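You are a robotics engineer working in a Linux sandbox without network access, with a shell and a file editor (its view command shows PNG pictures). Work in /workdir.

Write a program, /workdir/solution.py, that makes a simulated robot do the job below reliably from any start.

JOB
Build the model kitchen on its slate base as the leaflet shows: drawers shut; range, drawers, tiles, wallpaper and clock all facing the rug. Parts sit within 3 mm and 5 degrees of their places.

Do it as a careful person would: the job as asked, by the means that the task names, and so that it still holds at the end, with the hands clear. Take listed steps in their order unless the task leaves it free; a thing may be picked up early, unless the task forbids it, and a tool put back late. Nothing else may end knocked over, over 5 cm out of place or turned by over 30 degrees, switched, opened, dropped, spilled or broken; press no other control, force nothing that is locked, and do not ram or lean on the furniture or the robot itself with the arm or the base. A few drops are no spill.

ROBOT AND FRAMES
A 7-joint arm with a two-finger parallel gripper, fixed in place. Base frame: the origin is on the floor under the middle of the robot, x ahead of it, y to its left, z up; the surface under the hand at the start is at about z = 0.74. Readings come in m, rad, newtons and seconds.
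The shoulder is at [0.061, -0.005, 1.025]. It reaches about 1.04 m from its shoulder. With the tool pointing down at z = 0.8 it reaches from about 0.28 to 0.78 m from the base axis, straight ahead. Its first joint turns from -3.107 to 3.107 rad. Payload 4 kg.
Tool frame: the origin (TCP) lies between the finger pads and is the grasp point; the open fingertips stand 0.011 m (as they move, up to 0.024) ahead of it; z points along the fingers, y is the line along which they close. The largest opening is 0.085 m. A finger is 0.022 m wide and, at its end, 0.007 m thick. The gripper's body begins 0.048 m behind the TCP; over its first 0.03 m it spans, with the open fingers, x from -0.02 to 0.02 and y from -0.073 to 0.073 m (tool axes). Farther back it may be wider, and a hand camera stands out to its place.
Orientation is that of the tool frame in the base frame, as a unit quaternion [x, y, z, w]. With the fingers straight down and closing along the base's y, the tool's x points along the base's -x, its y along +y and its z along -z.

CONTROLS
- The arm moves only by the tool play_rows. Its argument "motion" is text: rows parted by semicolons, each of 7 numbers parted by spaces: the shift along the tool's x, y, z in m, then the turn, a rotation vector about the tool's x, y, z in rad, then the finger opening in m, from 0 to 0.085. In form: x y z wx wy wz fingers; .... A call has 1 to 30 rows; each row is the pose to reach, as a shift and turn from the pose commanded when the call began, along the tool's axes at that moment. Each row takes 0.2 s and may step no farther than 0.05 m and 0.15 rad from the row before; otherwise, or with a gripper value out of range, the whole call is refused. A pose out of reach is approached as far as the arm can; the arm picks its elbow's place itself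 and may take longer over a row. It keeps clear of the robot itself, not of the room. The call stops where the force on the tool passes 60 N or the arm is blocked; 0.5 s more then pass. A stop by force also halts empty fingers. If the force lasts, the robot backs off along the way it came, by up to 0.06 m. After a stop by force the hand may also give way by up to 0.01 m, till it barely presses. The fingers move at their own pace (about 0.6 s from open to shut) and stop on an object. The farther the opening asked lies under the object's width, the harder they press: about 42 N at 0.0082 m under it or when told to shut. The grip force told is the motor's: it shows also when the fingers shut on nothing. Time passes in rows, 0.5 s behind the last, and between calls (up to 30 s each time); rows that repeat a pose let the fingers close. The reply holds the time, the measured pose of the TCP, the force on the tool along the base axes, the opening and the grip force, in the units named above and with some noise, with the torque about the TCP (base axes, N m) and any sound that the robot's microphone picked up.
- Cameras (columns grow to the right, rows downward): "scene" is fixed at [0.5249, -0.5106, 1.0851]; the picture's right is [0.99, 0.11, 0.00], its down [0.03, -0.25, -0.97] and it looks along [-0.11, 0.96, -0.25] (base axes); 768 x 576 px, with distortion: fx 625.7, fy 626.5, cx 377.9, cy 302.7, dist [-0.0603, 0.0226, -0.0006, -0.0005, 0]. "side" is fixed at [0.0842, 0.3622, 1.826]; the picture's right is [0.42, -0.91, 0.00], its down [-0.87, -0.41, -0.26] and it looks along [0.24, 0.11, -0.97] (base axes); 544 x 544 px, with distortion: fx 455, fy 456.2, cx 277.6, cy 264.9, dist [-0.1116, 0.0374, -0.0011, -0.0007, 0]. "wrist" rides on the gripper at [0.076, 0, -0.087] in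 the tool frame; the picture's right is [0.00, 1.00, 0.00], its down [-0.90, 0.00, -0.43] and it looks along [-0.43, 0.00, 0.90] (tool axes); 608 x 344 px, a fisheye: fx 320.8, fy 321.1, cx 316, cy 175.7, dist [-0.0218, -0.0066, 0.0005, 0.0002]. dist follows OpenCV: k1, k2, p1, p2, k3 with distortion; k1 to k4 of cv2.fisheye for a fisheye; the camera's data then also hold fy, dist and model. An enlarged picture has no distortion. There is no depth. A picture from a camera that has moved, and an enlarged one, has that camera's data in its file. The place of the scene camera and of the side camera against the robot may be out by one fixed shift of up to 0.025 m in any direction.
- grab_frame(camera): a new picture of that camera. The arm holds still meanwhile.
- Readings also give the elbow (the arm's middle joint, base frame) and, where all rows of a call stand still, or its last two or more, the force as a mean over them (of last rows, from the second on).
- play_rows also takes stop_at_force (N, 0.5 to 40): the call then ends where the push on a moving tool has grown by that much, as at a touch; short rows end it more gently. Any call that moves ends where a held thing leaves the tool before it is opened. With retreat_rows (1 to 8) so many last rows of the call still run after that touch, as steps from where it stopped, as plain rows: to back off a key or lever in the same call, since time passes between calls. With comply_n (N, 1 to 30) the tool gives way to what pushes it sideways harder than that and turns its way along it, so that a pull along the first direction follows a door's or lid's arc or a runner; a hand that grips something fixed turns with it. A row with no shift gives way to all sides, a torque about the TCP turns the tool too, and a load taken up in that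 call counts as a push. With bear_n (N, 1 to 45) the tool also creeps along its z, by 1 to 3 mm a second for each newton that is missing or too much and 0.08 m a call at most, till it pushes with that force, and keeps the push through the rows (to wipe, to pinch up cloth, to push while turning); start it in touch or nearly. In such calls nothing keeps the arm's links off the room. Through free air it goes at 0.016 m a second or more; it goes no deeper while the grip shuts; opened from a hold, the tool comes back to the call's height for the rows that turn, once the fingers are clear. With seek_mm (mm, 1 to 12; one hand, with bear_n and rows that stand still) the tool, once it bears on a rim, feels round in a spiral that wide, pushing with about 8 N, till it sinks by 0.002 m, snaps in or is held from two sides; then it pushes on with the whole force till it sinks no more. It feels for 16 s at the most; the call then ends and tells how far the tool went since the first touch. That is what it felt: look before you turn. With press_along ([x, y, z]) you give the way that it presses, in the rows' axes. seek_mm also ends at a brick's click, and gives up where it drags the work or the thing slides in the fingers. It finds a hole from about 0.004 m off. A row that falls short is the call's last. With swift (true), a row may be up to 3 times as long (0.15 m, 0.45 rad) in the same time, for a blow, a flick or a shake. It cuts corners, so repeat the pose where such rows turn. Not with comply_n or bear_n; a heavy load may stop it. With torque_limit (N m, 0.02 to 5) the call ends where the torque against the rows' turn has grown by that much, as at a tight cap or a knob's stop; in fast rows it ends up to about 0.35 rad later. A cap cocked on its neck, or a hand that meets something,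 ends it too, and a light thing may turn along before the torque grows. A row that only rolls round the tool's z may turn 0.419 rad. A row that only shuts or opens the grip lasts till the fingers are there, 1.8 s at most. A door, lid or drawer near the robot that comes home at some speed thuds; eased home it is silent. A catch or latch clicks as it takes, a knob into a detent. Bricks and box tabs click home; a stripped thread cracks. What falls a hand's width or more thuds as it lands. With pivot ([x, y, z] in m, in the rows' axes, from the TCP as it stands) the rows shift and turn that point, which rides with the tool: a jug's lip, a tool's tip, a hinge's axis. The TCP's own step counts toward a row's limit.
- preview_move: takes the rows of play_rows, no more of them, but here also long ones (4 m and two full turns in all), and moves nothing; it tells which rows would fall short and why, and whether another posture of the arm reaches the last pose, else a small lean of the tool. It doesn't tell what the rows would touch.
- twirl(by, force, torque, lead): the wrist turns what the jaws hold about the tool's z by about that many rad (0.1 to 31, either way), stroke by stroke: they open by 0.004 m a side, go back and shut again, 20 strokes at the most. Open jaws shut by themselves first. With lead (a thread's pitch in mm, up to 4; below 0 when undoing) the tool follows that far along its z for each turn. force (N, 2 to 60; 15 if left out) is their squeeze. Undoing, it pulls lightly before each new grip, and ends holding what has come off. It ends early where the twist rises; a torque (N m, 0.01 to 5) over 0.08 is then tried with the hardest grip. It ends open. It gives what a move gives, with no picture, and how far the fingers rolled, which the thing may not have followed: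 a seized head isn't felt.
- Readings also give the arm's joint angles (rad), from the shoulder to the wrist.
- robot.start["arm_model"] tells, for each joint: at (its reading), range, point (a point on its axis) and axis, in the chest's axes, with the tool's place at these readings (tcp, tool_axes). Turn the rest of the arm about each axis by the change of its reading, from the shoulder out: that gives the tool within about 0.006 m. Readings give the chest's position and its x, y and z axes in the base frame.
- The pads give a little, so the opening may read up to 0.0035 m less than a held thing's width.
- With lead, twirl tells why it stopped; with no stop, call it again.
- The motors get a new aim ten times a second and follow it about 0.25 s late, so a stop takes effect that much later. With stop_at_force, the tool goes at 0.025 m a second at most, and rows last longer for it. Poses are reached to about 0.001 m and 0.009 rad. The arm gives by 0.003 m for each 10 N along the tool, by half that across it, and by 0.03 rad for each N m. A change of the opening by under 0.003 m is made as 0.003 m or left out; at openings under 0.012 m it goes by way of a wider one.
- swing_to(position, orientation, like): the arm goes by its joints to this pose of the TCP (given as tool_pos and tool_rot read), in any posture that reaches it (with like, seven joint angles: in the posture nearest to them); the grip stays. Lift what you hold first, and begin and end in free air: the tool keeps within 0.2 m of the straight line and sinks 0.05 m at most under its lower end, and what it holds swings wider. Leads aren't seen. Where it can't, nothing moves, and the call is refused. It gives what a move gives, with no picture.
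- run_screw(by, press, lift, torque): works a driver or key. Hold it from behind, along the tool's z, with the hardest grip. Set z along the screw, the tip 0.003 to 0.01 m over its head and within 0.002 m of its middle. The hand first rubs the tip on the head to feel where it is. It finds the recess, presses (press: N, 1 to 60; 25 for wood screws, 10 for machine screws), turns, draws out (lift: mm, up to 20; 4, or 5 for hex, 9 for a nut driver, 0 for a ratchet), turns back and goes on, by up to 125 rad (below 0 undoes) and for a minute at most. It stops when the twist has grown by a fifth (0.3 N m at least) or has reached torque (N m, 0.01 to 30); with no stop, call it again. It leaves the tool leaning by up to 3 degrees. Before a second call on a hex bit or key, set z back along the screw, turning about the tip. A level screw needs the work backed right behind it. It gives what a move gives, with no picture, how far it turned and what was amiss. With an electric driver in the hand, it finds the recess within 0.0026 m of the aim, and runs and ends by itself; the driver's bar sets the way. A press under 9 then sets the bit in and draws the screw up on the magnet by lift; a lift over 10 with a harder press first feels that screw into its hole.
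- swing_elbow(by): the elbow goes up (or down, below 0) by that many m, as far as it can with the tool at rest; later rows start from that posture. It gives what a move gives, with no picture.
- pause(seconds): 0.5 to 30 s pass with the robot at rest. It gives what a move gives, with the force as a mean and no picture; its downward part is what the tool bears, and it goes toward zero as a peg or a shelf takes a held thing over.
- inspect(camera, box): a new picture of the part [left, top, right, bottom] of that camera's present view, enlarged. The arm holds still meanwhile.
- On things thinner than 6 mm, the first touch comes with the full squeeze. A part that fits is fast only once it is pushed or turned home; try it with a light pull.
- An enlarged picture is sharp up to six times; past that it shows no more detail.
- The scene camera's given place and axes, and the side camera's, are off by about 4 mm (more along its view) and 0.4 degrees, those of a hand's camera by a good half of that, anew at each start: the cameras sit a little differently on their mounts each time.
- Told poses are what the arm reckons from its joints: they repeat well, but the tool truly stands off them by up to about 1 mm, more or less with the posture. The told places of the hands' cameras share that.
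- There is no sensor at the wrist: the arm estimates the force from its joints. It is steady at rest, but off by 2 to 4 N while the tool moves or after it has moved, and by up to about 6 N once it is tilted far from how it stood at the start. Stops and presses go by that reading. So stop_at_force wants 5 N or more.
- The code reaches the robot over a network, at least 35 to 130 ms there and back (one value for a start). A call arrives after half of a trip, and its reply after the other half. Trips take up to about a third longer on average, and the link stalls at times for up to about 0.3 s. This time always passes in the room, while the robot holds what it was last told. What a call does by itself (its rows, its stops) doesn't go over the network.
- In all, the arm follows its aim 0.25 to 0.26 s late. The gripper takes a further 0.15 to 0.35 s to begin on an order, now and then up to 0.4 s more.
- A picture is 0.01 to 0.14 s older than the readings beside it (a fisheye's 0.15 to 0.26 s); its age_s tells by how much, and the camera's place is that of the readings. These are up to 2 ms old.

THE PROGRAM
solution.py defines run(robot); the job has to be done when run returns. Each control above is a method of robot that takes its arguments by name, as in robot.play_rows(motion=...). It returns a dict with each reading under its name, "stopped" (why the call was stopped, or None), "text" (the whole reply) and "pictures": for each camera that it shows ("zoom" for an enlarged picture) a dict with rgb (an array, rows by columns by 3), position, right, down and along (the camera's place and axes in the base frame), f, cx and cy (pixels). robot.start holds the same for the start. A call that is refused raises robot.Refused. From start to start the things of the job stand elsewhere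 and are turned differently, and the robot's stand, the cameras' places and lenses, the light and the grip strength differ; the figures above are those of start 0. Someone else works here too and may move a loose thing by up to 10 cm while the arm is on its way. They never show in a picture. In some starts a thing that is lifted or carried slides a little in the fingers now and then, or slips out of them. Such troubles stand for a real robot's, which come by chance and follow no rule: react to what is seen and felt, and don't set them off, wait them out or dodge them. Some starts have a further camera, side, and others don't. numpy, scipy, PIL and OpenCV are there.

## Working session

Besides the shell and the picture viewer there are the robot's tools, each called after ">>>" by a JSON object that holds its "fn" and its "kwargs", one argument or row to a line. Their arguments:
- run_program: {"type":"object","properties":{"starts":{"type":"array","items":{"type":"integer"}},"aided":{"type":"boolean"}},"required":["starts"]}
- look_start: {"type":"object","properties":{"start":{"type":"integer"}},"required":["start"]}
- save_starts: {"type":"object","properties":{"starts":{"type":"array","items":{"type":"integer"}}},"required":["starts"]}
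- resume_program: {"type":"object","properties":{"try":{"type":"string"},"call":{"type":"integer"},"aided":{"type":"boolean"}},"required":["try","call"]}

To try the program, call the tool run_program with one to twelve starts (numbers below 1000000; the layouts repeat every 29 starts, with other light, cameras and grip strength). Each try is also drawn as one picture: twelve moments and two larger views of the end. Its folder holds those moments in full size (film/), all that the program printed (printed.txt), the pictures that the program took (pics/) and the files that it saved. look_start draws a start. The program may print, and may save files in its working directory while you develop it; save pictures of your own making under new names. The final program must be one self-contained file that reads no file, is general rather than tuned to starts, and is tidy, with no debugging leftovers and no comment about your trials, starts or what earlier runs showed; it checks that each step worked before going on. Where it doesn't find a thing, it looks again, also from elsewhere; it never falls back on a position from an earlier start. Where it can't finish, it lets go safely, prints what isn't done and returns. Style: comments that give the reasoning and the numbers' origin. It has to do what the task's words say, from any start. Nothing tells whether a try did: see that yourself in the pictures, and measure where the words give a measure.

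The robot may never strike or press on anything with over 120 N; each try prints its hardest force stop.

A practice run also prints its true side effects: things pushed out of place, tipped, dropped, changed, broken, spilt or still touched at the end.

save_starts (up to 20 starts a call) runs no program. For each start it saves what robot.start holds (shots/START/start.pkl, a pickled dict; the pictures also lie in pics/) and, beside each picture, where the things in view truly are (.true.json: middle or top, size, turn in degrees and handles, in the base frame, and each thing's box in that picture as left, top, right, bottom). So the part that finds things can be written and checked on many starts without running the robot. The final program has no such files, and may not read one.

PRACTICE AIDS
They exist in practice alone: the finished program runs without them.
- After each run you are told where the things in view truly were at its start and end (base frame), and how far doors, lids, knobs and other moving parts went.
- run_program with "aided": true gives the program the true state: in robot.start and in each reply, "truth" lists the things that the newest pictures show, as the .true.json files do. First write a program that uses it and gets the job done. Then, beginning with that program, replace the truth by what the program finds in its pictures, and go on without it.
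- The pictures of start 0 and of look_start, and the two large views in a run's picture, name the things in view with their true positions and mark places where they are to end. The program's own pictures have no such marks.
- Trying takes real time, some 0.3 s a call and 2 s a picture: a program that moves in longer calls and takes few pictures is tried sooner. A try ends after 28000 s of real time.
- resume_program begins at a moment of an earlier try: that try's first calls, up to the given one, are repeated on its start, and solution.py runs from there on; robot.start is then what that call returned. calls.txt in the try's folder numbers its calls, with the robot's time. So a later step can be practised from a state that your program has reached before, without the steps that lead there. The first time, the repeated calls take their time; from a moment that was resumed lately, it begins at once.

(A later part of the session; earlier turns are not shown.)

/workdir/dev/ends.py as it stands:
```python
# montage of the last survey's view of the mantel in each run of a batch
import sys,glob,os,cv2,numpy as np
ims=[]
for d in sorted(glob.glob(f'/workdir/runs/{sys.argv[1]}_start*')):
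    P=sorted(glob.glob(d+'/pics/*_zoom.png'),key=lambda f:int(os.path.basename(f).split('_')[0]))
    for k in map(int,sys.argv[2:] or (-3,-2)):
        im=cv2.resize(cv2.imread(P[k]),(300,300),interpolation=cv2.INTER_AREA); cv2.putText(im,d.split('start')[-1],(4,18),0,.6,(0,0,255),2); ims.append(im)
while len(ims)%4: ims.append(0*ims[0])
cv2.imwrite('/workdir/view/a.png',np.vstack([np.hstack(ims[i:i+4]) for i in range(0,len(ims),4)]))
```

View /workdir/view/a.png

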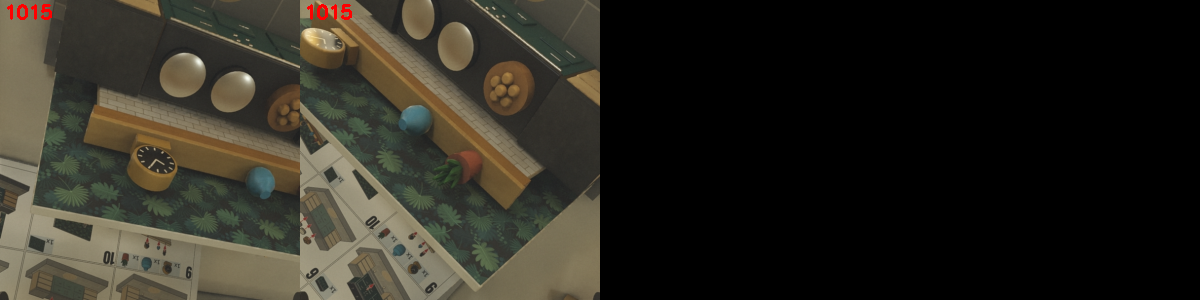

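>>> {"fn": "run_program", "kwargs": {
  "starts": [1020,1021,1022,1023,1024,1025,1026,1027,1028,1029]
}}

```text
start 1020: the program ran to its end; ended at 6160 s after 3605 calls; force stops 0; side effects: km vase is still touched; picture: runs/061_start1020/film.png
truly, at the start (base frame, m): model range middle [0.433, 0.762, 0.778], turned -32.0 degrees; model hotplate lid middle [0.075, 0.517, 0.746], turned 118.0 degrees; model hotplate lid middle [0.173, 0.36, 0.746], turned 86.0 degrees; model scone board middle [0.63, 0.273, 0.749], turned -39.0 degrees; model unit carcass middle [0.283, 0.289, 0.776], turned -71.0 degrees; model worktop middle [0.098, 0.6, 0.744], turned -163.0 degrees; model drawer middle [0.557, 0.235, 0.749], turned -174.0 degrees; model drawer middle [0.657, 0.191, 0.749], turned 146.0 degrees; model drawer middle [0.357, 0.211, 0.749], turned 43.0 degrees; model unit carcass middle [0.192, 0.455, 0.776], turned -171.0 degrees; model worktop middle [0.247, 0.568, 0.744], turned 106.0 degrees; model drawer middle [0.476, 0.132, 0.749], turned -27.0 degrees; model drawer middle [0.642, 0.088, 0.749], turned -126.0 degrees; model drawer middle [0.717, 0.143, 0.749], turned -47.0 degrees; model tile panel middle [0.329, 0.622, 0.81], turned -47.0 degrees; model wallpaper wall middle [0.362, 0.653, 0.843], turned -47.0 degrees
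truly, at the end (base frame, m): model range middle [0.406, 0.377, 0.8], turned -46.0 degrees; model hotplate lid middle [0.41, 0.373, 0.84], turned 118.0 degrees; model hotplate lid middle [0.437, 0.345, 0.84], turned -7.0 degrees; model scone board middle [0.376, 0.408, 0.843], turned 51.0 degrees; model unit carcass middle [0.339, 0.448, 0.798], turned -45.0 degrees; model worktop middle [0.337, 0.446, 0.835], turned 135.0 degrees; model drawer middle [0.473, 0.308, 0.78], turned -45.0 degrees; model drawer middle [0.474, 0.307, 0.799], turned -45.0 degrees; model drawer middle [0.336, 0.445, 0.819], turned -45.0 degrees; model unit carcass middle [0.476, 0.31, 0.798], turned -45.0 degrees; model worktop middle [0.475, 0.308, 0.835], turned -45.0 degrees; model drawer middle [0.336, 0.445, 0.799], turned -45.0 degrees; model drawer middle [0.336, 0.445, 0.78], turned -45.0 degrees; model drawer middle [0.473, 0.307, 0.819], turned -45.0 degrees; model tile panel middle [0.427, 0.399, 0.81], turned -45.0 degrees; model wallpaper wall middle [0.359, 0.653, 0.843], turned -46.0 degrees
Built in: carcass (1 of 20).
Setback: the carcass has been moved.
Built in: carcass (2 of 20).
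Built in: drawer (3 of 20).
Built in: drawer (4 of 20).
Built in: drawer (5 of 20).
Built in: drawer (6 of 20).
Built in: drawer (7 of 20).
Built in: drawer (8 of 20).
Built in: worktop (9 of 20).
Built in: worktop (10 of 20).
Setback: the arm stopped (stopped in row 6: the held thing left the tool; the commanded pose is now the measured one).
Built in: range (11 of 20).
Built in: scone board (12 of 20).
Built in: hotplate lid (13 of 20).
Built in: hotplate lid (14 of 20).
Built in: tile panel (15 of 20).
Built in: mantel (16 of 20).
Built in: plant (17 of 20).
Setback: the arm stopped (stopped in row 6: the held thing left the tool; the commanded pose is now the measured one).
Setback: the vase is nowhere to be seen.
Setback: the vase is nowhere to be seen.
Setback: the vase is nowhere to be seen.
Setback: the vase is nowhere to be seen.
Setback: the vase is nowhere to be seen.
Setback: the vase is nowhere to be seen.
Setback: the vase is nowhere to be seen.
Setback: the vase is nowhere to be seen.
Setback: the vase is nowhere to be seen.
Setback: the vase is nowhere to be seen.
Not finished: the vase is nowhere to be seen. Not built in: vase, clock, wallpaper wall.

start 1021: the program ran to its end; ended at 3142 s after 1948 calls; force stops 0; side effects: none; picture: runs/061_start1021/film.png
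truly, at the start (base frame, m): model range middle [0.177, 0.675, 0.778], turned -27.0 degrees; model hotplate lid middle [0.075, 0.636, 0.746], turned 75.0 degrees; model hotplate lid middle [0.026, 0.563, 0.746], turned -53.0 degrees; model scone board middle [0.586, 0.399, 0.749], turned -102.0 degrees; model unit carcass middle [0.082, 0.76, 0.776], turned -61.0 degrees; model worktop middle [0.27, 0.286, 0.744], turned -75.0 degrees; model drawer middle [0.423, 0.253, 0.749], turned -175.0 degrees; model drawer middle [0.498, 0.339, 0.749], turned -178.0 degrees; model drawer middle [0.496, 0.082, 0.749], turned -116.0 degrees; model unit carcass middle [0.127, 0.574, 0.776], turned -55.0 degrees; model worktop middle [0.15, 0.428, 0.744], turned -24.0 degrees; model drawer middle [0.592, 0.16, 0.749], turned 64.0 degrees; model drawer middle [0.504, 0.195, 0.749], turned -125.0 degrees; model drawer middle [0.617, 0.256, 0.749], turned 166.0 degrees; model tile panel middle [0.284, 0.759, 0.81], turned -27.0 degrees; model wallpaper wall middle [0.305, 0.799, 0.843], turned -27.0 degrees
truly, at the end (base frame, m): model range middle [0.335, 0.449, 0.8], turned -45.0 degrees; model hotplate lid middle [0.339, 0.444, 0.84], turned 75.0 degrees; model hotplate lid middle [0.368, 0.416, 0.84], turned -23.0 degrees; model scone board middle [0.306, 0.478, 0.843], turned 3.0 degrees; model unit carcass middle [0.405, 0.381, 0.798], turned -45.0 degrees; model worktop middle [0.404, 0.379, 0.835], turned -45.0 degrees; model drawer middle [0.403, 0.378, 0.799], turned -45.0 degrees; model drawer middle [0.403, 0.378, 0.819], turned -45.0 degrees; model drawer middle [0.265, 0.516, 0.78], turned -45.0 degrees; model unit carcass middle [0.268, 0.518, 0.798], turned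 -45.0 degrees; model worktop middle [0.267, 0.517, 0.835], turned -45.0 degrees; model drawer middle [0.403, 0.378, 0.78], turned -45.0 degrees; model drawer middle [0.265, 0.516, 0.799], turned -45.0 degrees; model drawer middle [0.265, 0.516, 0.819], turned -45.0 degrees; model tile panel middle [0.357, 0.469, 0.81], turned -45.0 degrees; model wallpaper wall middle [0.37, 0.484, 0.843], turned -45.0 degrees
Built in: carcass (1 of 20).
Built in: carcass (2 of 20).
Built in: drawer (3 of 20).
Built in: drawer (4 of 20).
Built in: drawer (5 of 20).
Built in: drawer (6 of 20).
Built in: drawer (7 of 20).
Built in: drawer (8 of 20).
Built in: worktop (9 of 20).
Built in: worktop (10 of 20).
Built in: range (11 of 20).
Built in: scone board (12 of 20).
Built in: hotplate lid (13 of 20).
Built in: hotplate lid (14 of 20).
Built in: tile panel (15 of 20).
Built in: mantel (16 of 20).
Built in: plant (17 of 20).
Built in: vase (18 of 20).
Built in: clock (19 of 20).
Setback: the arm stopped (stopped in row 5: the held thing left the tool; the commanded pose is now the measured one).
Setback: the arm stopped (short of its aim).
Setback: the arm stopped (short of its aim).
Setback: the arm stopped (short of its aim).
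Built in: wallpaper wall (20 of 20).
The kitchen is built, and all its parts were measured in their places.

start 1022: the program ran to its end; ended at 2899 s after 1883 calls; force stops 0; side effects: none; picture: runs/061_start1022/film.png
truly, at the start (base frame, m): model range middle [0.149, 0.62, 0.778], turned -44.0 degrees; model hotplate lid middle [0.044, 0.577, 0.746], turned 139.0 degrees; model hotplate lid middle [0.316, 0.754, 0.746], turned 165.0 degrees; model scone board middle [0.56, 0.307, 0.749], turned -9.0 degrees; model unit carcass middle [0.121, 0.518, 0.776], turned 173.0 degrees; model worktop middle [0.045, 0.46, 0.744], turned 175.0 degrees; model drawer middle [0.434, 0.14, 0.749], turned 10.0 degrees; model drawer middle [0.468, 0.066, 0.749], turned -130.0 degrees; model drawer middle [0.469, 0.296, 0.749], turned 43.0 degrees; model unit carcass middle [0.113, 0.38, 0.776], turned -47.0 degrees; model worktop middle [-0.036, 0.533, 0.744], turned -151.0 degrees; model drawer middle [0.197, 0.304, 0.749], turned -168.0 degrees; model drawer middle [0.328, 0.174, 0.749], turned 147.0 degrees; model drawer middle [0.668, 0.244, 0.749], turned 74.0 degrees; model tile panel middle [0.179, 0.688, 0.81], turned -41.0 degrees; model wallpaper wall middle [0.209, 0.722, 0.843], turned -41.0 degrees
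truly, at the end (base frame, m): model range middle [0.3, 0.413, 0.8], turned -45.0 degrees; model hotplate lid middle [0.304, 0.408, 0.84], turned 140.0 degrees; model hotplate lid middle [0.332, 0.381, 0.84], turned 151.0 degrees; model scone board middle [0.27, 0.442, 0.843], turned 83.0 degrees; model unit carcass middle [0.37, 0.346, 0.798], turned -45.0 degrees; model worktop middle [0.232, 0.482, 0.835], turned 135.0 degrees; model drawer middle [0.23, 0.48, 0.819], turned -45.0 degrees; model drawer middle [0.367, 0.343, 0.78], turned -45.0 degrees; model drawer middle [0.23, 0.48, 0.78], turned -45.0 degrees; model unit carcass middle [0.233, 0.483, 0.798], turned -45.0 degrees; model worktop middle [0.368, 0.345, 0.835], turned 135.0 degrees; model drawer middle [0.367, 0.343, 0.819], turned -45.0 degrees; model drawer middle [0.368, 0.342, 0.799], turned -45.0 degrees; model drawer middle [0.23, 0.48, 0.799], turned -45.0 degrees; model tile panel middle [0.322, 0.434, 0.81], turned -45.0 degrees; model wallpaper wall middle [0.335, 0.449, 0.843], turned -45.0 degrees
Built in: carcass (1 of 20).
Built in: carcass (2 of 20).
Built in: drawer (3 of 20).
Setback: the arm stopped (short of its aim).
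Setback: the drawer has been let down as it hung.
Built in: drawer (4 of 20).
Built in: drawer (5 of 20).
Built in: drawer (6 of 20).
Built in: drawer (7 of 20).
Built in: drawer (8 of 20).
Built in: worktop (9 of 20).
Setback: the arm stopped (stopped in row 1: the held thing left the tool; the commanded pose is now the measured one).
Setback: the arm stopped (stopped in row 8: the held thing left the tool; the commanded pose is now the measured one).
Built in: worktop (10 of 20).
Built in: range (11 of 20).
Built in: scone board (12 of 20).
Built in: hotplate lid (13 of 20).
Built in: hotplate lid (14 of 20).
Built in: tile panel (15 of 20).
Built in: mantel (16 of 20).
Built in: plant (17 of 20).
Built in: vase (18 of 20).
Setback: the clock has been moved.
Built in: clock (19 of 20).
Built in: wallpaper wall (20 of 20).
The kitchen is built, and all its parts were measured in their places.

start 1023: the program ran to its end; ended at 2470 s after 1744 calls; force stops 0; side effects: none; picture: runs/061_start1023/film.png
truly, at the start (base frame, m): model range middle [0.232, 0.656, 0.778], turned -39.0 degrees; model hotplate lid middle [0.062, 0.662, 0.746], turned -33.0 degrees; model hotplate lid middle [-0.015, 0.7, 0.746], turned -89.0 degrees; model scone board middle [0.272, 0.305, 0.749], turned -126.0 degrees; model unit carcass middle [0.102, 0.718, 0.776], turned 34.0 degrees; model worktop middle [0.0, 0.569, 0.744], turned 87.0 degrees; model drawer middle [0.427, 0.13, 0.749], turned 144.0 degrees; model drawer middle [0.463, 0.277, 0.749], turned -42.0 degrees; model drawer middle [0.53, 0.424, 0.749], turned 90.0 degrees; model unit carcass middle [0.117, 0.602, 0.776], turned -21.0 degrees; model worktop middle [0.092, 0.519, 0.744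], turned 136.0 degrees; model drawer middle [0.21, 0.358, 0.749], turned 12.0 degrees; model drawer middle [0.365, 0.207, 0.749], turned 4.0 degrees; model drawer middle [0.574, 0.266, 0.749], turned 110.0 degrees; model tile panel middle [0.283, 0.739, 0.81], turned -33.0 degrees; model wallpaper wall middle [0.307, 0.776, 0.843], turned -33.0 degrees
truly, at the end (base frame, m): model range middle [0.335, 0.448, 0.8], turned -45.0 degrees; model hotplate lid middle [0.339, 0.444, 0.84], turned -33.0 degrees; model hotplate lid middle [0.367, 0.416, 0.84], turned -89.0 degrees; model scone board middle [0.305, 0.478, 0.843], turned -82.0 degrees; model unit carcass middle [0.405, 0.381, 0.798], turned -45.0 degrees; model worktop middle [0.404, 0.38, 0.835], turned -45.0 degrees; model drawer middle [0.403, 0.378, 0.799], turned -45.0 degrees; model drawer middle [0.265, 0.515, 0.78], turned -45.0 degrees; model drawer middle [0.266, 0.515, 0.819], turned -45.0 degrees; model unit carcass middle [0.268, 0.518, 0.798], turned -45.0 degrees; model worktop middle [0.267, 0.516, 0.835], turned 135.0 degrees; model drawer middle [0.266, 0.515, 0.799], turned -45.0 degrees; model drawer middle [0.402, 0.378, 0.78], turned -45.0 degrees; model drawer middle [0.402, 0.378, 0.819], turned -45.0 degrees; model tile panel middle [0.357, 0.469, 0.81], turned -45.0 degrees; model wallpaper wall middle [0.371, 0.483, 0.843], turned -45.0 degrees
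Built in: carcass (1 of 20).
Built in: carcass (2 of 20).
Built in: drawer (3 of 20).
Built in: drawer (4 of 20).
Built in: drawer (5 of 20).
Setback: the drawer has been moved.
Built in: drawer (6 of 20).
Built in: drawer (7 of 20).
Built in: drawer (8 of 20).
Built in: worktop (9 of 20).
Built in: worktop (10 of 20).
Built in: range (11 of 20).
Built in: scone board (12 of 20).
Built in: hotplate lid (13 of 20).
Built in: hotplate lid (14 of 20).
Built in: tile panel (15 of 20).
Built in: mantel (16 of 20).
Built in: plant (17 of 20).
Built in: vase (18 of 20).
Built in: clock (19 of 20).
Built in: wallpaper wall (20 of 20).
The kitchen is built, and all its parts were measured in their places.

start 1024: the program ran to its end; ended at 2710 s after 1813 calls; force stops 0; side effects: none; picture: runs/061_start1024/film.png
truly, at the start (base frame, m): model range middle [0.362, 0.8, 0.778], turned 171.0 degrees; model hotplate lid middle [0.229, 0.595, 0.746], turned -142.0 degrees; model hotplate lid middle [-0.086, 0.627, 0.746], turned 175.0 degrees; model scone board middle [0.524, 0.291, 0.749], turned 138.0 degrees; model unit carcass middle [0.127, 0.635, 0.776], turned -42.0 degrees; model worktop middle [0.068, 0.728, 0.744], turned -41.0 degrees; model drawer middle [0.505, 0.211, 0.749], turned 142.0 degrees; model drawer middle [0.404, 0.215, 0.749], turned 34.0 degrees; model drawer middle [0.559, 0.406, 0.749], turned 86.0 degrees; model unit carcass middle [0.164, 0.428, 0.776], turned -32.0 degrees; model worktop middle [0.099, 0.502, 0.744], turned -5.0 degrees; model drawer middle [0.222, 0.345, 0.749], turned -119.0 degrees; model drawer middle [0.559, 0.128, 0.749], turned 34.0 degrees; model drawer middle [0.743, 0.328, 0.749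], turned 62.0 degrees; model tile panel middle [0.241, 0.717, 0.81], turned -43.0 degrees; model wallpaper wall middle [0.272, 0.749, 0.843], turned -43.0 degrees
truly, at the end (base frame, m): model range middle [0.334, 0.448, 0.8], turned -45.0 degrees; model hotplate lid middle [0.339, 0.443, 0.84], turned 158.0 degrees; model hotplate lid middle [0.367, 0.416, 0.84], turned -170.0 degrees; model scone board middle [0.304, 0.478, 0.843], turned -132.0 degrees; model unit carcass middle [0.405, 0.381, 0.798], turned -45.0 degrees; model worktop middle [0.403, 0.38, 0.835], turned -45.0 degrees; model drawer middle [0.402, 0.378, 0.799], turned -45.0 degrees; model drawer middle [0.266, 0.515, 0.78], turned -45.0 degrees; model drawer middle [0.403, 0.378, 0.78], turned -45.0 degrees; model unit carcass middle [0.269, 0.518, 0.798], turned -45.0 degrees; model worktop middle [0.267, 0.516, 0.835], turned -45.0 degrees; model drawer middle [0.266, 0.515, 0.819], turned -45.0 degrees; model drawer middle [0.266, 0.515, 0.799], turned -45.0 degrees; model drawer middle [0.403, 0.378, 0.819], turned -45.0 degrees; model tile panel middle [0.357, 0.47, 0.81], turned -45.0 degrees; model wallpaper wall middle [0.37, 0.484, 0.843], turned -45.0 degrees
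Built in: carcass (1 of 20).
Built in: carcass (2 of 20).
Built in: drawer (3 of 20).
Built in: drawer (4 of 20).
Built in: drawer (5 of 20).
Built in: drawer (6 of 20).
Built in: drawer (7 of 20).
Built in: drawer (8 of 20).
Built in: worktop (9 of 20).
Built in: worktop (10 of 20).
Setback: the arm stopped (short of its aim).
Setback: the range has been let down as it hung.
Built in: range (11 of 20).
Built in: scone board (12 of 20).
Built in: hotplate lid (13 of 20).
Built in: hotplate lid (14 of 20).
Built in: tile panel (15 of 20).
Built in: mantel (16 of 20).
Built in: plant (17 of 20).
Built in: vase (18 of 20).
Built in: clock (19 of 20).
Built in: wallpaper wall (20 of 20).
The kitchen is built, and all its parts were measured in their places.

start 1025: the program ran to its end; ended at 2773 s after 1863 calls; force stops 0; side effects: none; picture: runs/061_start1025/film.png
truly, at the start (base frame, m): model range middle [0.488, 0.26, 0.778], turned -86.0 degrees; model hotplate lid middle [0.422, 0.304, 0.746], turned -65.0 degrees; model hotplate lid middle [0.591, 0.45, 0.746], turned 95.0 degrees; model scone board middle [0.448, -0.165, 0.749], turned -71.0 degrees; model unit carcass middle [0.366, 0.449, 0.776], turned 8.0 degrees; model worktop middle [0.451, 0.42, 0.744], turned 74.0 degrees; model drawer middle [0.374, -0.145, 0.749], turned 178.0 degrees; model drawer middle [0.476, -0.272, 0.749], turned -73.0 degrees; model drawer middle [0.347, 0.095, 0.749], turned -180.0 degrees; model unit carcass middle [0.778, 0.202, 0.776], turned 100.0 degrees; model worktop middle [0.349, 0.277, 0.744], turned 76.0 degrees; model drawer middle [0.362, -0.236, 0.749], turned -73.0 degrees; model drawer middle [0.4, -0.367, 0.749], turned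 41.0 degrees; model drawer middle [0.634, -0.284, 0.749], turned -113.0 degrees; model tile panel middle [0.583, 0.293, 0.81], turned -96.0 degrees; model wallpaper wall middle [0.627, 0.288, 0.843], turned -96.0 degrees
truly, at the end (base frame, m): model range middle [0.503, 0.03, 0.8], turned -90.0 degrees; model hotplate lid middle [0.504, 0.024, 0.84], turned -65.0 degrees; model hotplate lid middle [0.504, -0.014, 0.84], turned -115.0 degrees; model scone board middle [0.504, 0.072, 0.843], turned 48.0 degrees; model unit carcass middle [0.506, 0.127, 0.798], turned -90.0 degrees; model worktop middle [0.504, 0.127, 0.835], turned 90.0 degrees; model drawer middle [0.502, -0.067, 0.78], turned -90.0 degrees; model drawer middle [0.502, 0.127, 0.799], turned -90.0 degrees; model drawer middle [0.502, -0.066, 0.799], turned -90.0 degrees; model unit carcass middle [0.506, -0.067, 0.798], turned -90.0 degrees; model worktop middle [0.503, -0.067, 0.835], turned 90.0 degrees; model drawer middle [0.502, 0.127, 0.819], turned -90.0 degrees; model drawer middle [0.502, -0.067, 0.819], turned -90.0 degrees; model drawer middle [0.502, 0.127, 0.78], turned -90.0 degrees; model tile panel middle [0.534, 0.03, 0.81], turned -90.0 degrees; model wallpaper wall middle [0.554, 0.03, 0.843], turned -90.0 degrees
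Built in: carcass (1 of 20).
Built in: carcass (2 of 20).
Built in: drawer (3 of 20).
Built in: drawer (4 of 20).
Built in: drawer (5 of 20).
Built in: drawer (6 of 20).
Built in: drawer (7 of 20).
Built in: drawer (8 of 20).
Built in: worktop (9 of 20).
Built in: worktop (10 of 20).
Built in: range (11 of 20).
Built in: scone board (12 of 20).
Built in: hotplate lid (13 of 20).
Built in: hotplate lid (14 of 20).
Built in: tile panel (15 of 20).
Built in: mantel (16 of 20).
Built in: plant (17 of 20).
Built in: vase (18 of 20).
Built in: clock (19 of 20).
Built in: wallpaper wall (20 of 20).
The kitchen is built, and all its parts were measured in their places.

start 1026: the program ran to its end; ended at 2717 s after 1915 calls; force stops 0; side effects: none; picture: runs/061_start1026/film.png
truly, at the start (base frame, m): model range middle [0.029, 0.604, 0.778], turned -31.0 degrees; model hotplate lid middle [0.35, 0.575, 0.746], turned 143.0 degrees; model hotplate lid middle [0.167, 0.672, 0.746], turned 16.0 degrees; model scone board middle [0.691, 0.321, 0.749], turned -15.0 degrees; model unit carcass middle [0.203, 0.595, 0.776], turned -61.0 degrees; model worktop middle [0.145, 0.5, 0.744], turned -45.0 degrees; model drawer middle [0.474, 0.193, 0.749], turned -134.0 degrees; model drawer middle [0.572, 0.138, 0.749], turned -169.0 degrees; model drawer middle [0.636, 0.269, 0.749], turned -34.0 degrees; model unit carcass middle [0.271, 0.506, 0.776], turned -54.0 degrees; model worktop middle [0.316, 0.329, 0.744], turned -148.0 degrees; model drawer middle [0.39, 0.233, 0.749], turned 59.0 degrees; model drawer middle [0.608, 0.027, 0.749], turned 45.0 degrees; model drawer middle [0.551, 0.248, 0.749], turned -143.0 degrees; model tile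 panel middle [0.343, 0.726, 0.81], turned -55.0 degrees; model wallpaper wall middle [0.379, 0.751, 0.843], turned -55.0 degrees
truly, at the end (base frame, m): model range middle [0.441, 0.413, 0.8], turned -45.0 degrees; model hotplate lid middle [0.474, 0.381, 0.84], turned -36.0 degrees; model hotplate lid middle [0.446, 0.409, 0.84], turned 32.0 degrees; model scone board middle [0.412, 0.443, 0.843], turned -59.0 degrees; model unit carcass middle [0.512, 0.346, 0.798], turned -45.0 degrees; model worktop middle [0.373, 0.481, 0.835], turned -45.0 degrees; model drawer middle [0.372, 0.48, 0.799], turned -45.0 degrees; model drawer middle [0.509, 0.344, 0.819], turned -45.0 degrees; model drawer middle [0.372, 0.48, 0.78], turned -45.0 degrees; model unit carcass middle [0.375, 0.483, 0.798], turned -45.0 degrees; model worktop middle [0.511, 0.344, 0.835], turned 135.0 degrees; model drawer middle [0.509, 0.343, 0.78], turned -45.0 degrees; model drawer middle [0.509, 0.343, 0.799], turned -45.0 degrees; model drawer middle [0.372, 0.48, 0.819], turned -45.0 degrees; model tile panel middle [0.463, 0.435, 0.81], turned -45.0 degrees; model wallpaper wall middle [0.477, 0.449, 0.843], turned -45.0 degrees
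Built in: carcass (1 of 20).
Built in: carcass (2 of 20).
Built in: drawer (3 of 20).
Built in: drawer (4 of 20).
Built in: drawer (5 of 20).
Built in: drawer (6 of 20).
Built in: drawer (7 of 20).
Built in: drawer (8 of 20).
Built in: worktop (9 of 20).
Built in: worktop (10 of 20).
Built in: range (11 of 20).
Built in: scone board (12 of 20).
Built in: hotplate lid (13 of 20).
Built in: hotplate lid (14 of 20).
Built in: tile panel (15 of 20).
Setback: the mantel has been moved.
Built in: mantel (16 of 20).
Built in: plant (17 of 20).
Built in: vase (18 of 20).
Built in: clock (19 of 20).
Setback: the wallpaper wall does not show in the fingers.
Setback: the wallpaper wall does not show in the fingers.
Setback: the arm stopped (short of its aim).
Setback: the arm stopped (short of its aim).
Setback: the arm stopped (short of its aim).
Setback: the arm stopped (short of its aim).
Setback: the arm stopped (short of its aim).
Setback: the arm stopped (short of its aim).
Setback: the arm stopped (short of its aim).
Setback: the arm stopped (short of its aim).
Built in: wallpaper wall (20 of 20).
The kitchen is built, and all its parts were measured in their places.

start 1027: the program ran to its end; ended at 2846 s after 1929 calls; force stops 0; side effects: none; picture: runs/061_start1027/film.png
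truly, at the start (base frame, m): model range middle [0.254, 0.575, 0.778], turned -51.0 degrees; model hotplate lid middle [0.072, 0.5, 0.746], turned 162.0 degrees; model hotplate lid middle [0.073, 0.624, 0.746], turned -110.0 degrees; model scone board middle [0.516, 0.096, 0.749], turned -21.0 degrees; model unit carcass middle [0.179, 0.543, 0.776], turned -43.0 degrees; model worktop middle [0.147, 0.466, 0.744], turned 20.0 degrees; model drawer middle [0.378, 0.193, 0.749], turned 30.0 degrees; model drawer middle [0.682, 0.108, 0.749], turned -173.0 degrees; model drawer middle [0.837, 0.252, 0.749], turned 102.0 degrees; model unit carcass middle [0.241, 0.485, 0.776], turned -43.0 degrees; model worktop middle [0.206, 0.356, 0.744], turned -15.0 degrees; model drawer middle [0.598, 0.295, 0.749], turned 76.0 degrees; model drawer middle [0.539, 0.176, 0.749], turned -76.0 degrees; model drawer middle [0.567, 0.016, 0.749], turned -162.0 degrees; model tile panel middle [0.284, 0.663, 0.81], turned -38.0 degrees; model wallpaper wall middle [0.312, 0.698, 0.843], turned -38.0 degrees
truly, at the end (base frame, m): model range middle [0.406, 0.378, 0.8], turned -45.0 degrees; model hotplate lid middle [0.437, 0.345, 0.84], turned 43.0 degrees; model hotplate lid middle [0.41, 0.373, 0.84], turned -110.0 degrees; model scone board middle [0.376, 0.407, 0.843], turned 84.0 degrees; model unit carcass middle [0.476, 0.311, 0.798], turned -45.0 degrees; model worktop middle [0.337, 0.446, 0.835], turned -45.0 degrees; model drawer middle [0.336, 0.445, 0.819], turned -45.0 degrees; model drawer middle [0.336, 0.445, 0.799], turned -45.0 degrees; model drawer middle [0.473, 0.307, 0.819], turned -45.0 degrees; model unit carcass middle [0.339, 0.447, 0.798],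 turned -45.0 degrees; model worktop middle [0.474, 0.308, 0.835], turned -45.0 degrees; model drawer middle [0.473, 0.307, 0.78], turned -45.0 degrees; model drawer middle [0.473, 0.308, 0.799], turned -45.0 degrees; model drawer middle [0.336, 0.445, 0.78], turned -45.0 degrees; model tile panel middle [0.428, 0.398, 0.81], turned -45.0 degrees; model wallpaper wall middle [0.441, 0.413, 0.843], turned -45.0 degrees
Built in: carcass (1 of 20).
Built in: carcass (2 of 20).
Built in: drawer (3 of 20).
Built in: drawer (4 of 20).
Built in: drawer (5 of 20).
Built in: drawer (6 of 20).
Built in: drawer (7 of 20).
Built in: drawer (8 of 20).
Built in: worktop (9 of 20).
Built in: worktop (10 of 20).
Built in: range (11 of 20).
Built in: scone board (12 of 20).
Built in: hotplate lid (13 of 20).
Built in: hotplate lid (14 of 20).
Built in: tile panel (15 of 20).
Built in: mantel (16 of 20).
Built in: plant (17 of 20).
Built in: vase (18 of 20).
Built in: clock (19 of 20).
Built in: wallpaper wall (20 of 20).
The kitchen is built, and all its parts were measured in their places.

start 1028: the program ran to its end; ended at 2755 s after 1860 calls; force stops 0; side effects: none; picture: runs/061_start1028/film.png
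truly, at the start (base frame, m): model range middle [0.173, 0.613, 0.778], turned -41.0 degrees; model hotplate lid middle [0.129, 0.744, 0.746], turned -80.0 degrees; model hotplate lid middle [0.155, 0.506, 0.746], turned -175.0 degrees; model scone board middle [0.52, 0.305, 0.749], turned 140.0 degrees; model unit carcass middle [0.039, 0.658, 0.776], turned -35.0 degrees; model worktop middle [0.065, 0.519, 0.744], turned -137.0 degrees; model drawer middle [0.399, 0.186, 0.749], turned 64.0 degrees; model drawer middle [0.321, 0.248, 0.749], turned 46.0 degrees; model drawer middle [0.512, 0.206, 0.749], turned -39.0 degrees; model unit carcass middle [0.387, 0.776, 0.776], turned -44.0 degrees; model worktop middle [0.218, 0.356, 0.744], turned 147.0 degrees; model drawer middle [0.529, 0.085, 0.749], turned 36.0 degrees; model drawer middle [0.645, 0.162, 0.749], turned 50.0 degrees; model drawer middle [0.602, 0.277, 0.749], turned 50.0 degrees; model tile panel middle [0.261, 0.683, 0.81], turned -42.0 degrees; model wallpaper wall middle [0.291, 0.716, 0.843], turned -42.0 degrees
truly, at the end (base frame, m): model range middle [0.37, 0.413, 0.8], turned -45.0 degrees; model hotplate lid middle [0.403, 0.381, 0.84], turned -5.0 degrees; model hotplate lid middle [0.375, 0.408, 0.84], turned -160.0 degrees; model scone board middle [0.341, 0.443, 0.843], turned -101.0 degrees; model unit carcass middle [0.304, 0.483, 0.798], turned -45.0 degrees; model worktop middle [0.302, 0.481, 0.835], turned 135.0 degrees; model drawer middle [0.437, 0.342, 0.799], turned -45.0 degrees; model drawer middle [0.437, 0.342, 0.819], turned -45.0 degrees; model drawer middle [0.3, 0.479, 0.78], turned -45.0 degrees; model unit carcass middle [0.44, 0.345, 0.798], turned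 -45.0 degrees; model worktop middle [0.439, 0.343, 0.835], turned 135.0 degrees; model drawer middle [0.437, 0.342, 0.78], turned -45.0 degrees; model drawer middle [0.301, 0.479, 0.819], turned -45.0 degrees; model drawer middle [0.301, 0.48, 0.799], turned -45.0 degrees; model tile panel middle [0.392, 0.434, 0.81], turned -45.0 degrees; model wallpaper wall middle [0.406, 0.448, 0.843], turned -45.0 degrees
Setback: the arm stopped (stopped in row 6: the held thing left the tool; the commanded pose is now the measured one).
Built in: carcass (1 of 20).
Setback: the carcass does not show in the fingers.
Setback: the carcass has been let down as it hung.
Built in: carcass (2 of 20).
Built in: drawer (3 of 20).
Built in: drawer (4 of 20).
Built in: drawer (5 of 20).
Built in: drawer (6 of 20).
Built in: drawer (7 of 20).
Built in: drawer (8 of 20).
Built in: worktop (9 of 20).
Built in: worktop (10 of 20).
Built in: range (11 of 20).
Built in: scone board (12 of 20).
Built in: hotplate lid (13 of 20).
Built in: hotplate lid (14 of 20).
Built in: tile panel (15 of 20).
Built in: mantel (16 of 20).
Built in: plant (17 of 20).
Built in: vase (18 of 20).
Built in: clock (19 of 20).
Built in: wallpaper wall (20 of 20).
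The kitchen is built, and all its parts were measured in their places.

start 1029: the program ran to its end; ended at 2715 s after 1810 calls; force stops 0; side effects: none; picture: runs/061_start1029/film.png
truly, at the start (base frame, m): model range middle [0.251, 0.666, 0.778], turned -47.0 degrees; model hotplate lid middle [0.074, 0.661, 0.746], turned 110.0 degrees; model hotplate lid middle [0.163, 0.64, 0.746], turned 121.0 degrees; model scone board middle [0.663, 0.326, 0.749], turned -92.0 degrees; model unit carcass middle [0.173, 0.79, 0.776], turned -129.0 degrees; model worktop middle [0.112, 0.728, 0.744], turned 148.0 degrees; model drawer middle [0.377, 0.269, 0.749], turned 14.0 degrees; model drawer middle [0.44, 0.215, 0.749], turned 125.0 degrees; model drawer middle [0.605, 0.107, 0.749], turned 109.0 degrees; model unit carcass middle [0.291, 0.348, 0.776], turned 155.0 degrees; model worktop middle [0.195, 0.55, 0.744], turned -79.0 degrees; model drawer middle [0.503, 0.267, 0.749], turned -74.0 degrees; model drawer middle [0.725, 0.248, 0.749], turned 127.0 degrees; model drawer middle [0.611, 0.248, 0.749], turned -52.0 degrees; model tile panel middle [0.322, 0.735, 0.81], turned -60.0 degrees; model wallpaper wall middle [0.361, 0.757, 0.843], turned -60.0 degrees
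truly, at the end (base frame, m): model range middle [0.406, 0.448, 0.8], turned -45.0 degrees; model hotplate lid middle [0.411, 0.443, 0.84], turned 111.0 degrees; model hotplate lid middle [0.438, 0.416, 0.84], turned 166.0 degrees; model scone board middle [0.376, 0.478, 0.843], turned -2.0 degrees; model unit carcass middle [0.476, 0.381, 0.798], turned -45.0 degrees; model worktop middle [0.474, 0.38, 0.835], turned 135.0 degrees; model drawer middle [0.336, 0.515, 0.799], turned -45.0 degrees; model drawer middle [0.473, 0.378, 0.819], turned -45.0 degrees; model drawer middle [0.473, 0.379, 0.799], turned -45.0 degrees; model unit carcass middle [0.339, 0.518, 0.798], turned -45.0 degrees; model worktop middle [0.337, 0.516, 0.835], turned -45.0 degrees; model drawer middle [0.473, 0.379, 0.78], turned -45.0 degrees; model drawer middle [0.337, 0.515, 0.819], turned -45.0 degrees; model drawer middle [0.336, 0.516, 0.78], turned -45.0 degrees; model tile panel middle [0.428, 0.469, 0.81], turned -45.0 degrees; model wallpaper wall middle [0.441, 0.483, 0.843], turned -45.0 degrees
Built in: carcass (1 of 20).
Built in: carcass (2 of 20).
Built in: drawer (3 of 20).
Setback: the drawer has been moved.
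Built in: drawer (4 of 20).
Built in: drawer (5 of 20).
Built in: drawer (6 of 20).
Built in: drawer (7 of 20).
Built in: drawer (8 of 20).
Built in: worktop (9 of 20).
Built in: worktop (10 of 20).
Built in: range (11 of 20).
Built in: scone board (12 of 20).
Built in: hotplate lid (13 of 20).
Built in: hotplate lid (14 of 20).
Setback: the arm stopped (stopped in row 5: the held thing left the tool; the commanded pose is now the measured one).
Setback: the arm stopped (short of its aim).
Setback: the arm stopped (short of its aim).
Built in: tile panel (15 of 20).
Built in: mantel (16 of 20).
Built in: plant (17 of 20).
Built in: vase (18 of 20).
Built in: clock (19 of 20).
Built in: wallpaper wall (20 of 20).
The kitchen is built, and all its parts were measured in their places.
```

```bash
cd /workdir
python3 dev/ends.py 061; ls runs/061_start1020 runs/061_start1020/film; ls runs/061_start1020/pics | wc -l; grep -n "held thing" runs/061_start1020/calls.txt | cut -c1-250
```

```text
runs/061_start1020:
calls.txt
film
film.png
pics
printed.txt
solution.py

runs/061_start1020/film:
00_0s.png
01_100s.png
02_272s.png
03_647s.png
04_982s.png
05_1503s.png
06_2059s.png
07_2681s.png
08_3305s.png
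09_4075s.png
10_5022s.png
11_6160s.png
1734
```

View /workdir/view/a.png

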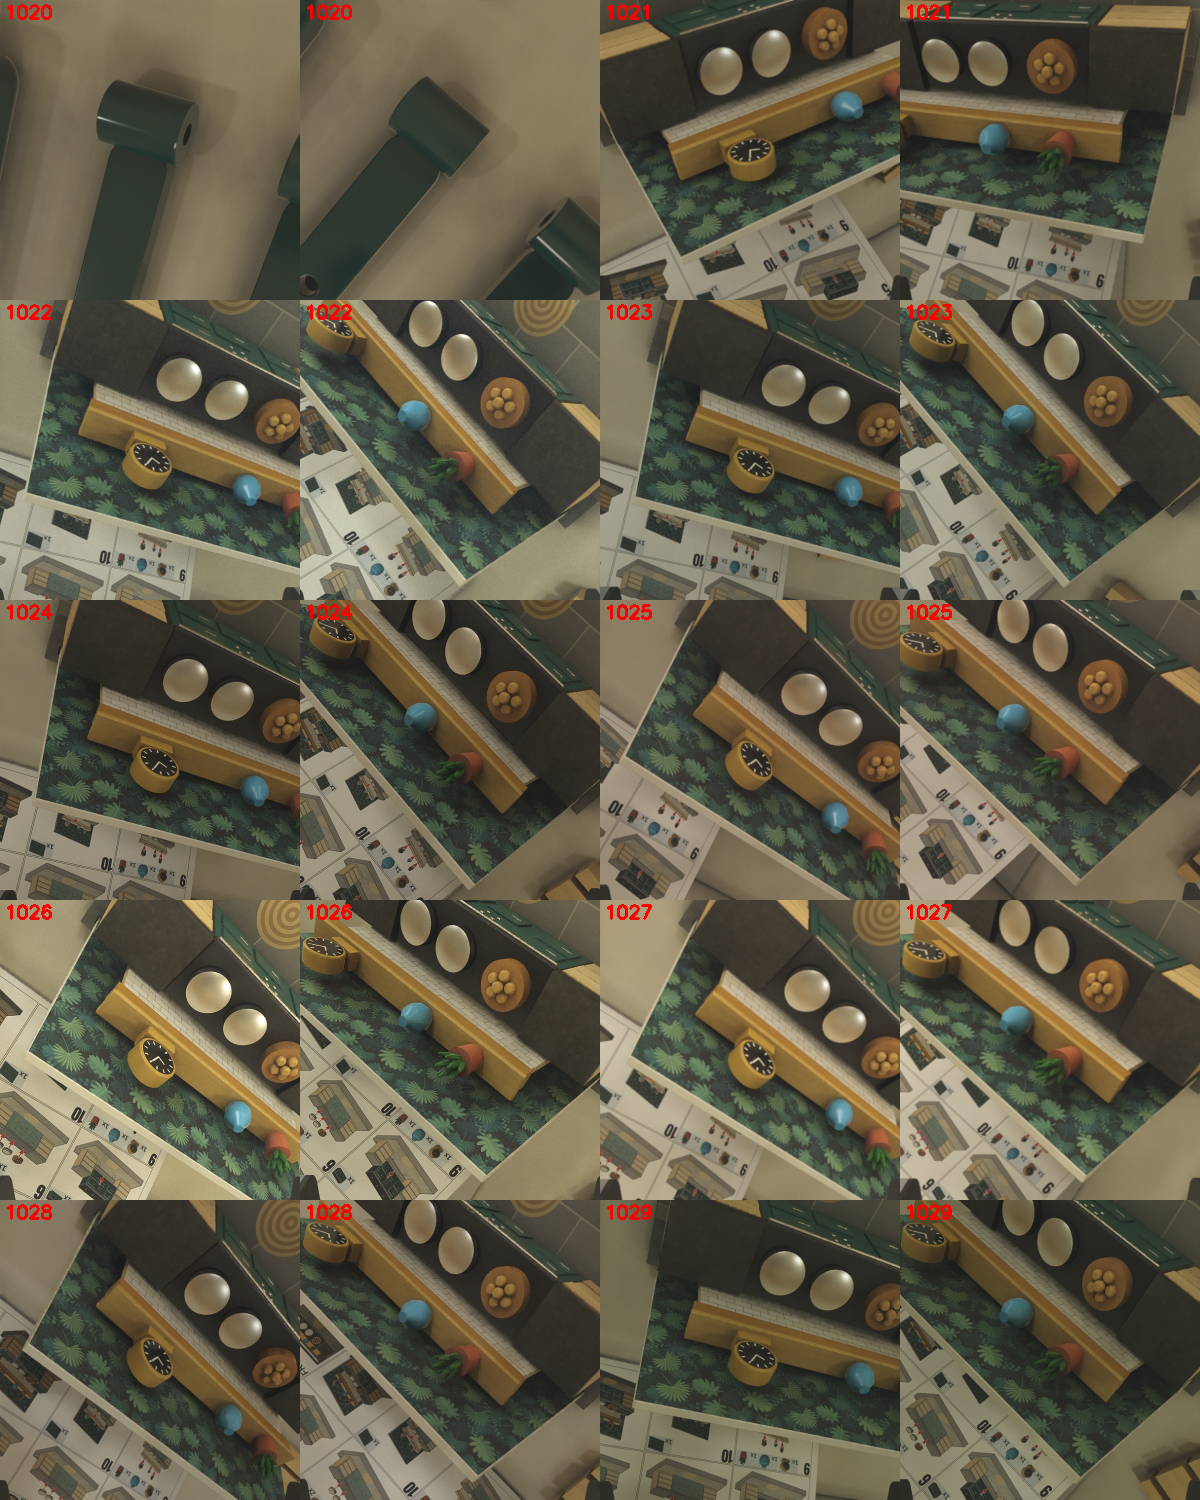

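View /workdir/runs/061_start1020/film.png

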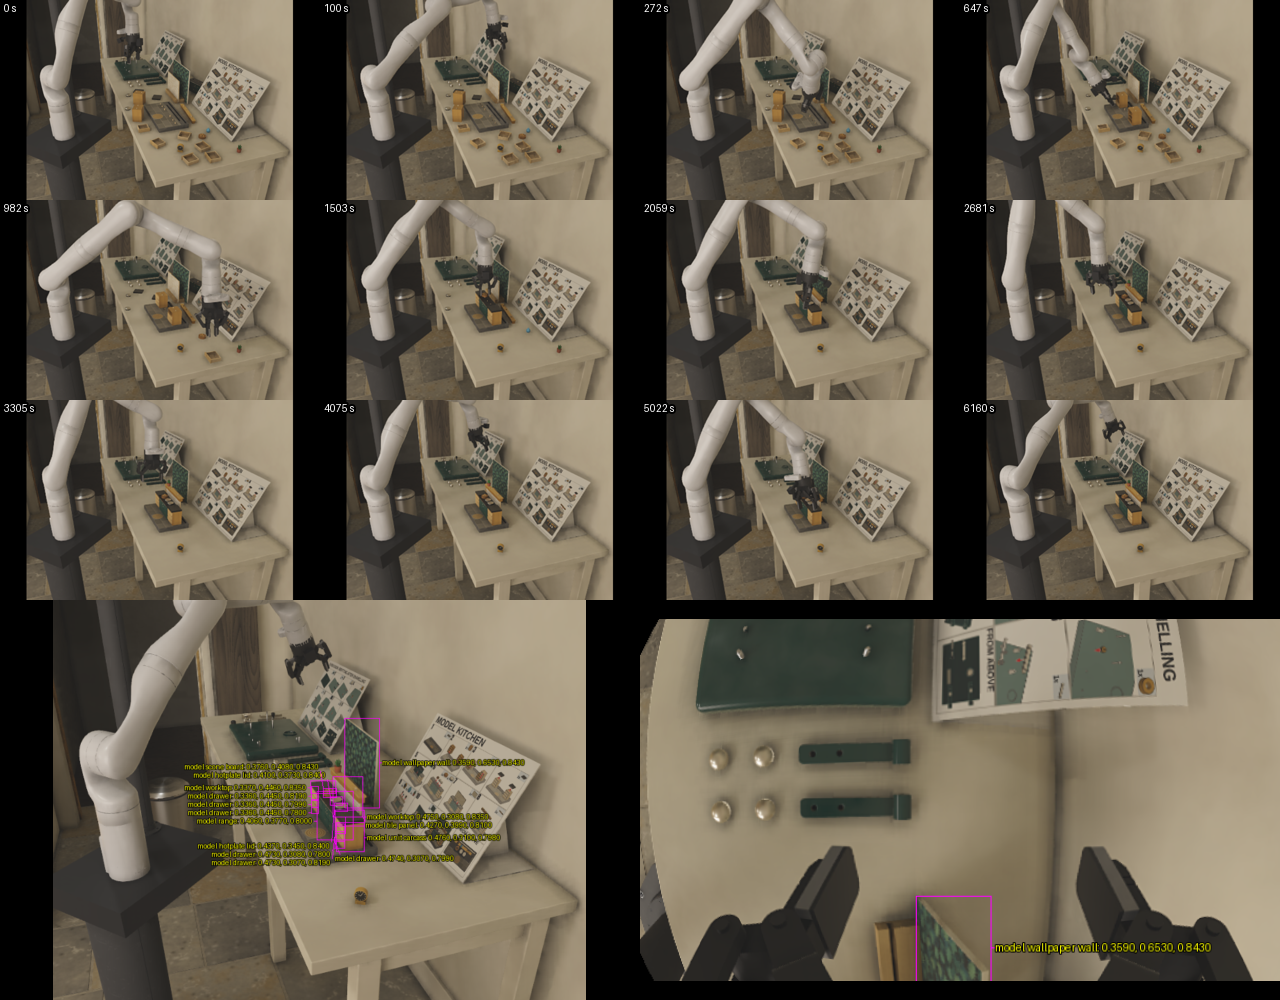

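```bash
cd /workdir && sed -n 1,3p runs/061_start1020/calls.txt | cut -c1-300; awk '{print}' runs/061_start1020/calls.txt | grep -n -i "stop\|left" | head; cat runs/061_start1020/printed.txt | tail -15; grep -n "" runs/061_start1020/calls.txt | awk -F'[ :]+' '1' | sed -n 1480,1500p | cut -c1-200
```

```text
1 1.0 s play_rows
2 6.8 s swing_to
3 8.7 s play_rows
Built in: tile panel (15 of 20).
Built in: mantel (16 of 20).
Built in: plant (17 of 20).
Setback: the arm stopped (stopped in row 6: the held thing left the tool; the commanded pose is now the measured one).
Setback: the vase is nowhere to be seen.
Setback: the vase is nowhere to be seen.
Setback: the vase is nowhere to be seen.
Setback: the vase is nowhere to be seen.
Setback: the vase is nowhere to be seen.
Setback: the vase is nowhere to be seen.
Setback: the vase is nowhere to be seen.
Setback: the vase is nowhere to be seen.
Setback: the vase is nowhere to be seen.
Setback: the vase is nowhere to be seen.
Not finished: the vase is nowhere to be seen. Not built in: vase, clock, wallpaper wall.
1480:1480 2082.1 s play_rows
1481:1481 2083.2 s pause
1482:1482 2083.3 s inspect
1483:1483 2085.7 s play_rows
1484:1484 2087.9 s play_rows
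1485:1485 2089.0 s pause
1486:1486 2089.0 s inspect
1487:1487 2092.9 s play_rows
1488:1488 2096.7 s play_rows
1489:1489 2097.9 s swing_elbow
1490:1490 2099.0 s pause
1491:1491 2099.0 s inspect
1492:1492 2109.3 s play_rows
1493:1493 2111.1 s swing_elbow
1494:1494 2112.2 s pause
1495:1495 2112.3 s inspect
1496:1496 2114.9 s play_rows
1497:1497 2115.8 s swing_elbow
1498:1498 2118.0 s play_rows
1499:1499 2119.8 s swing_elbow
1500:1500 2120.8 s pause
```

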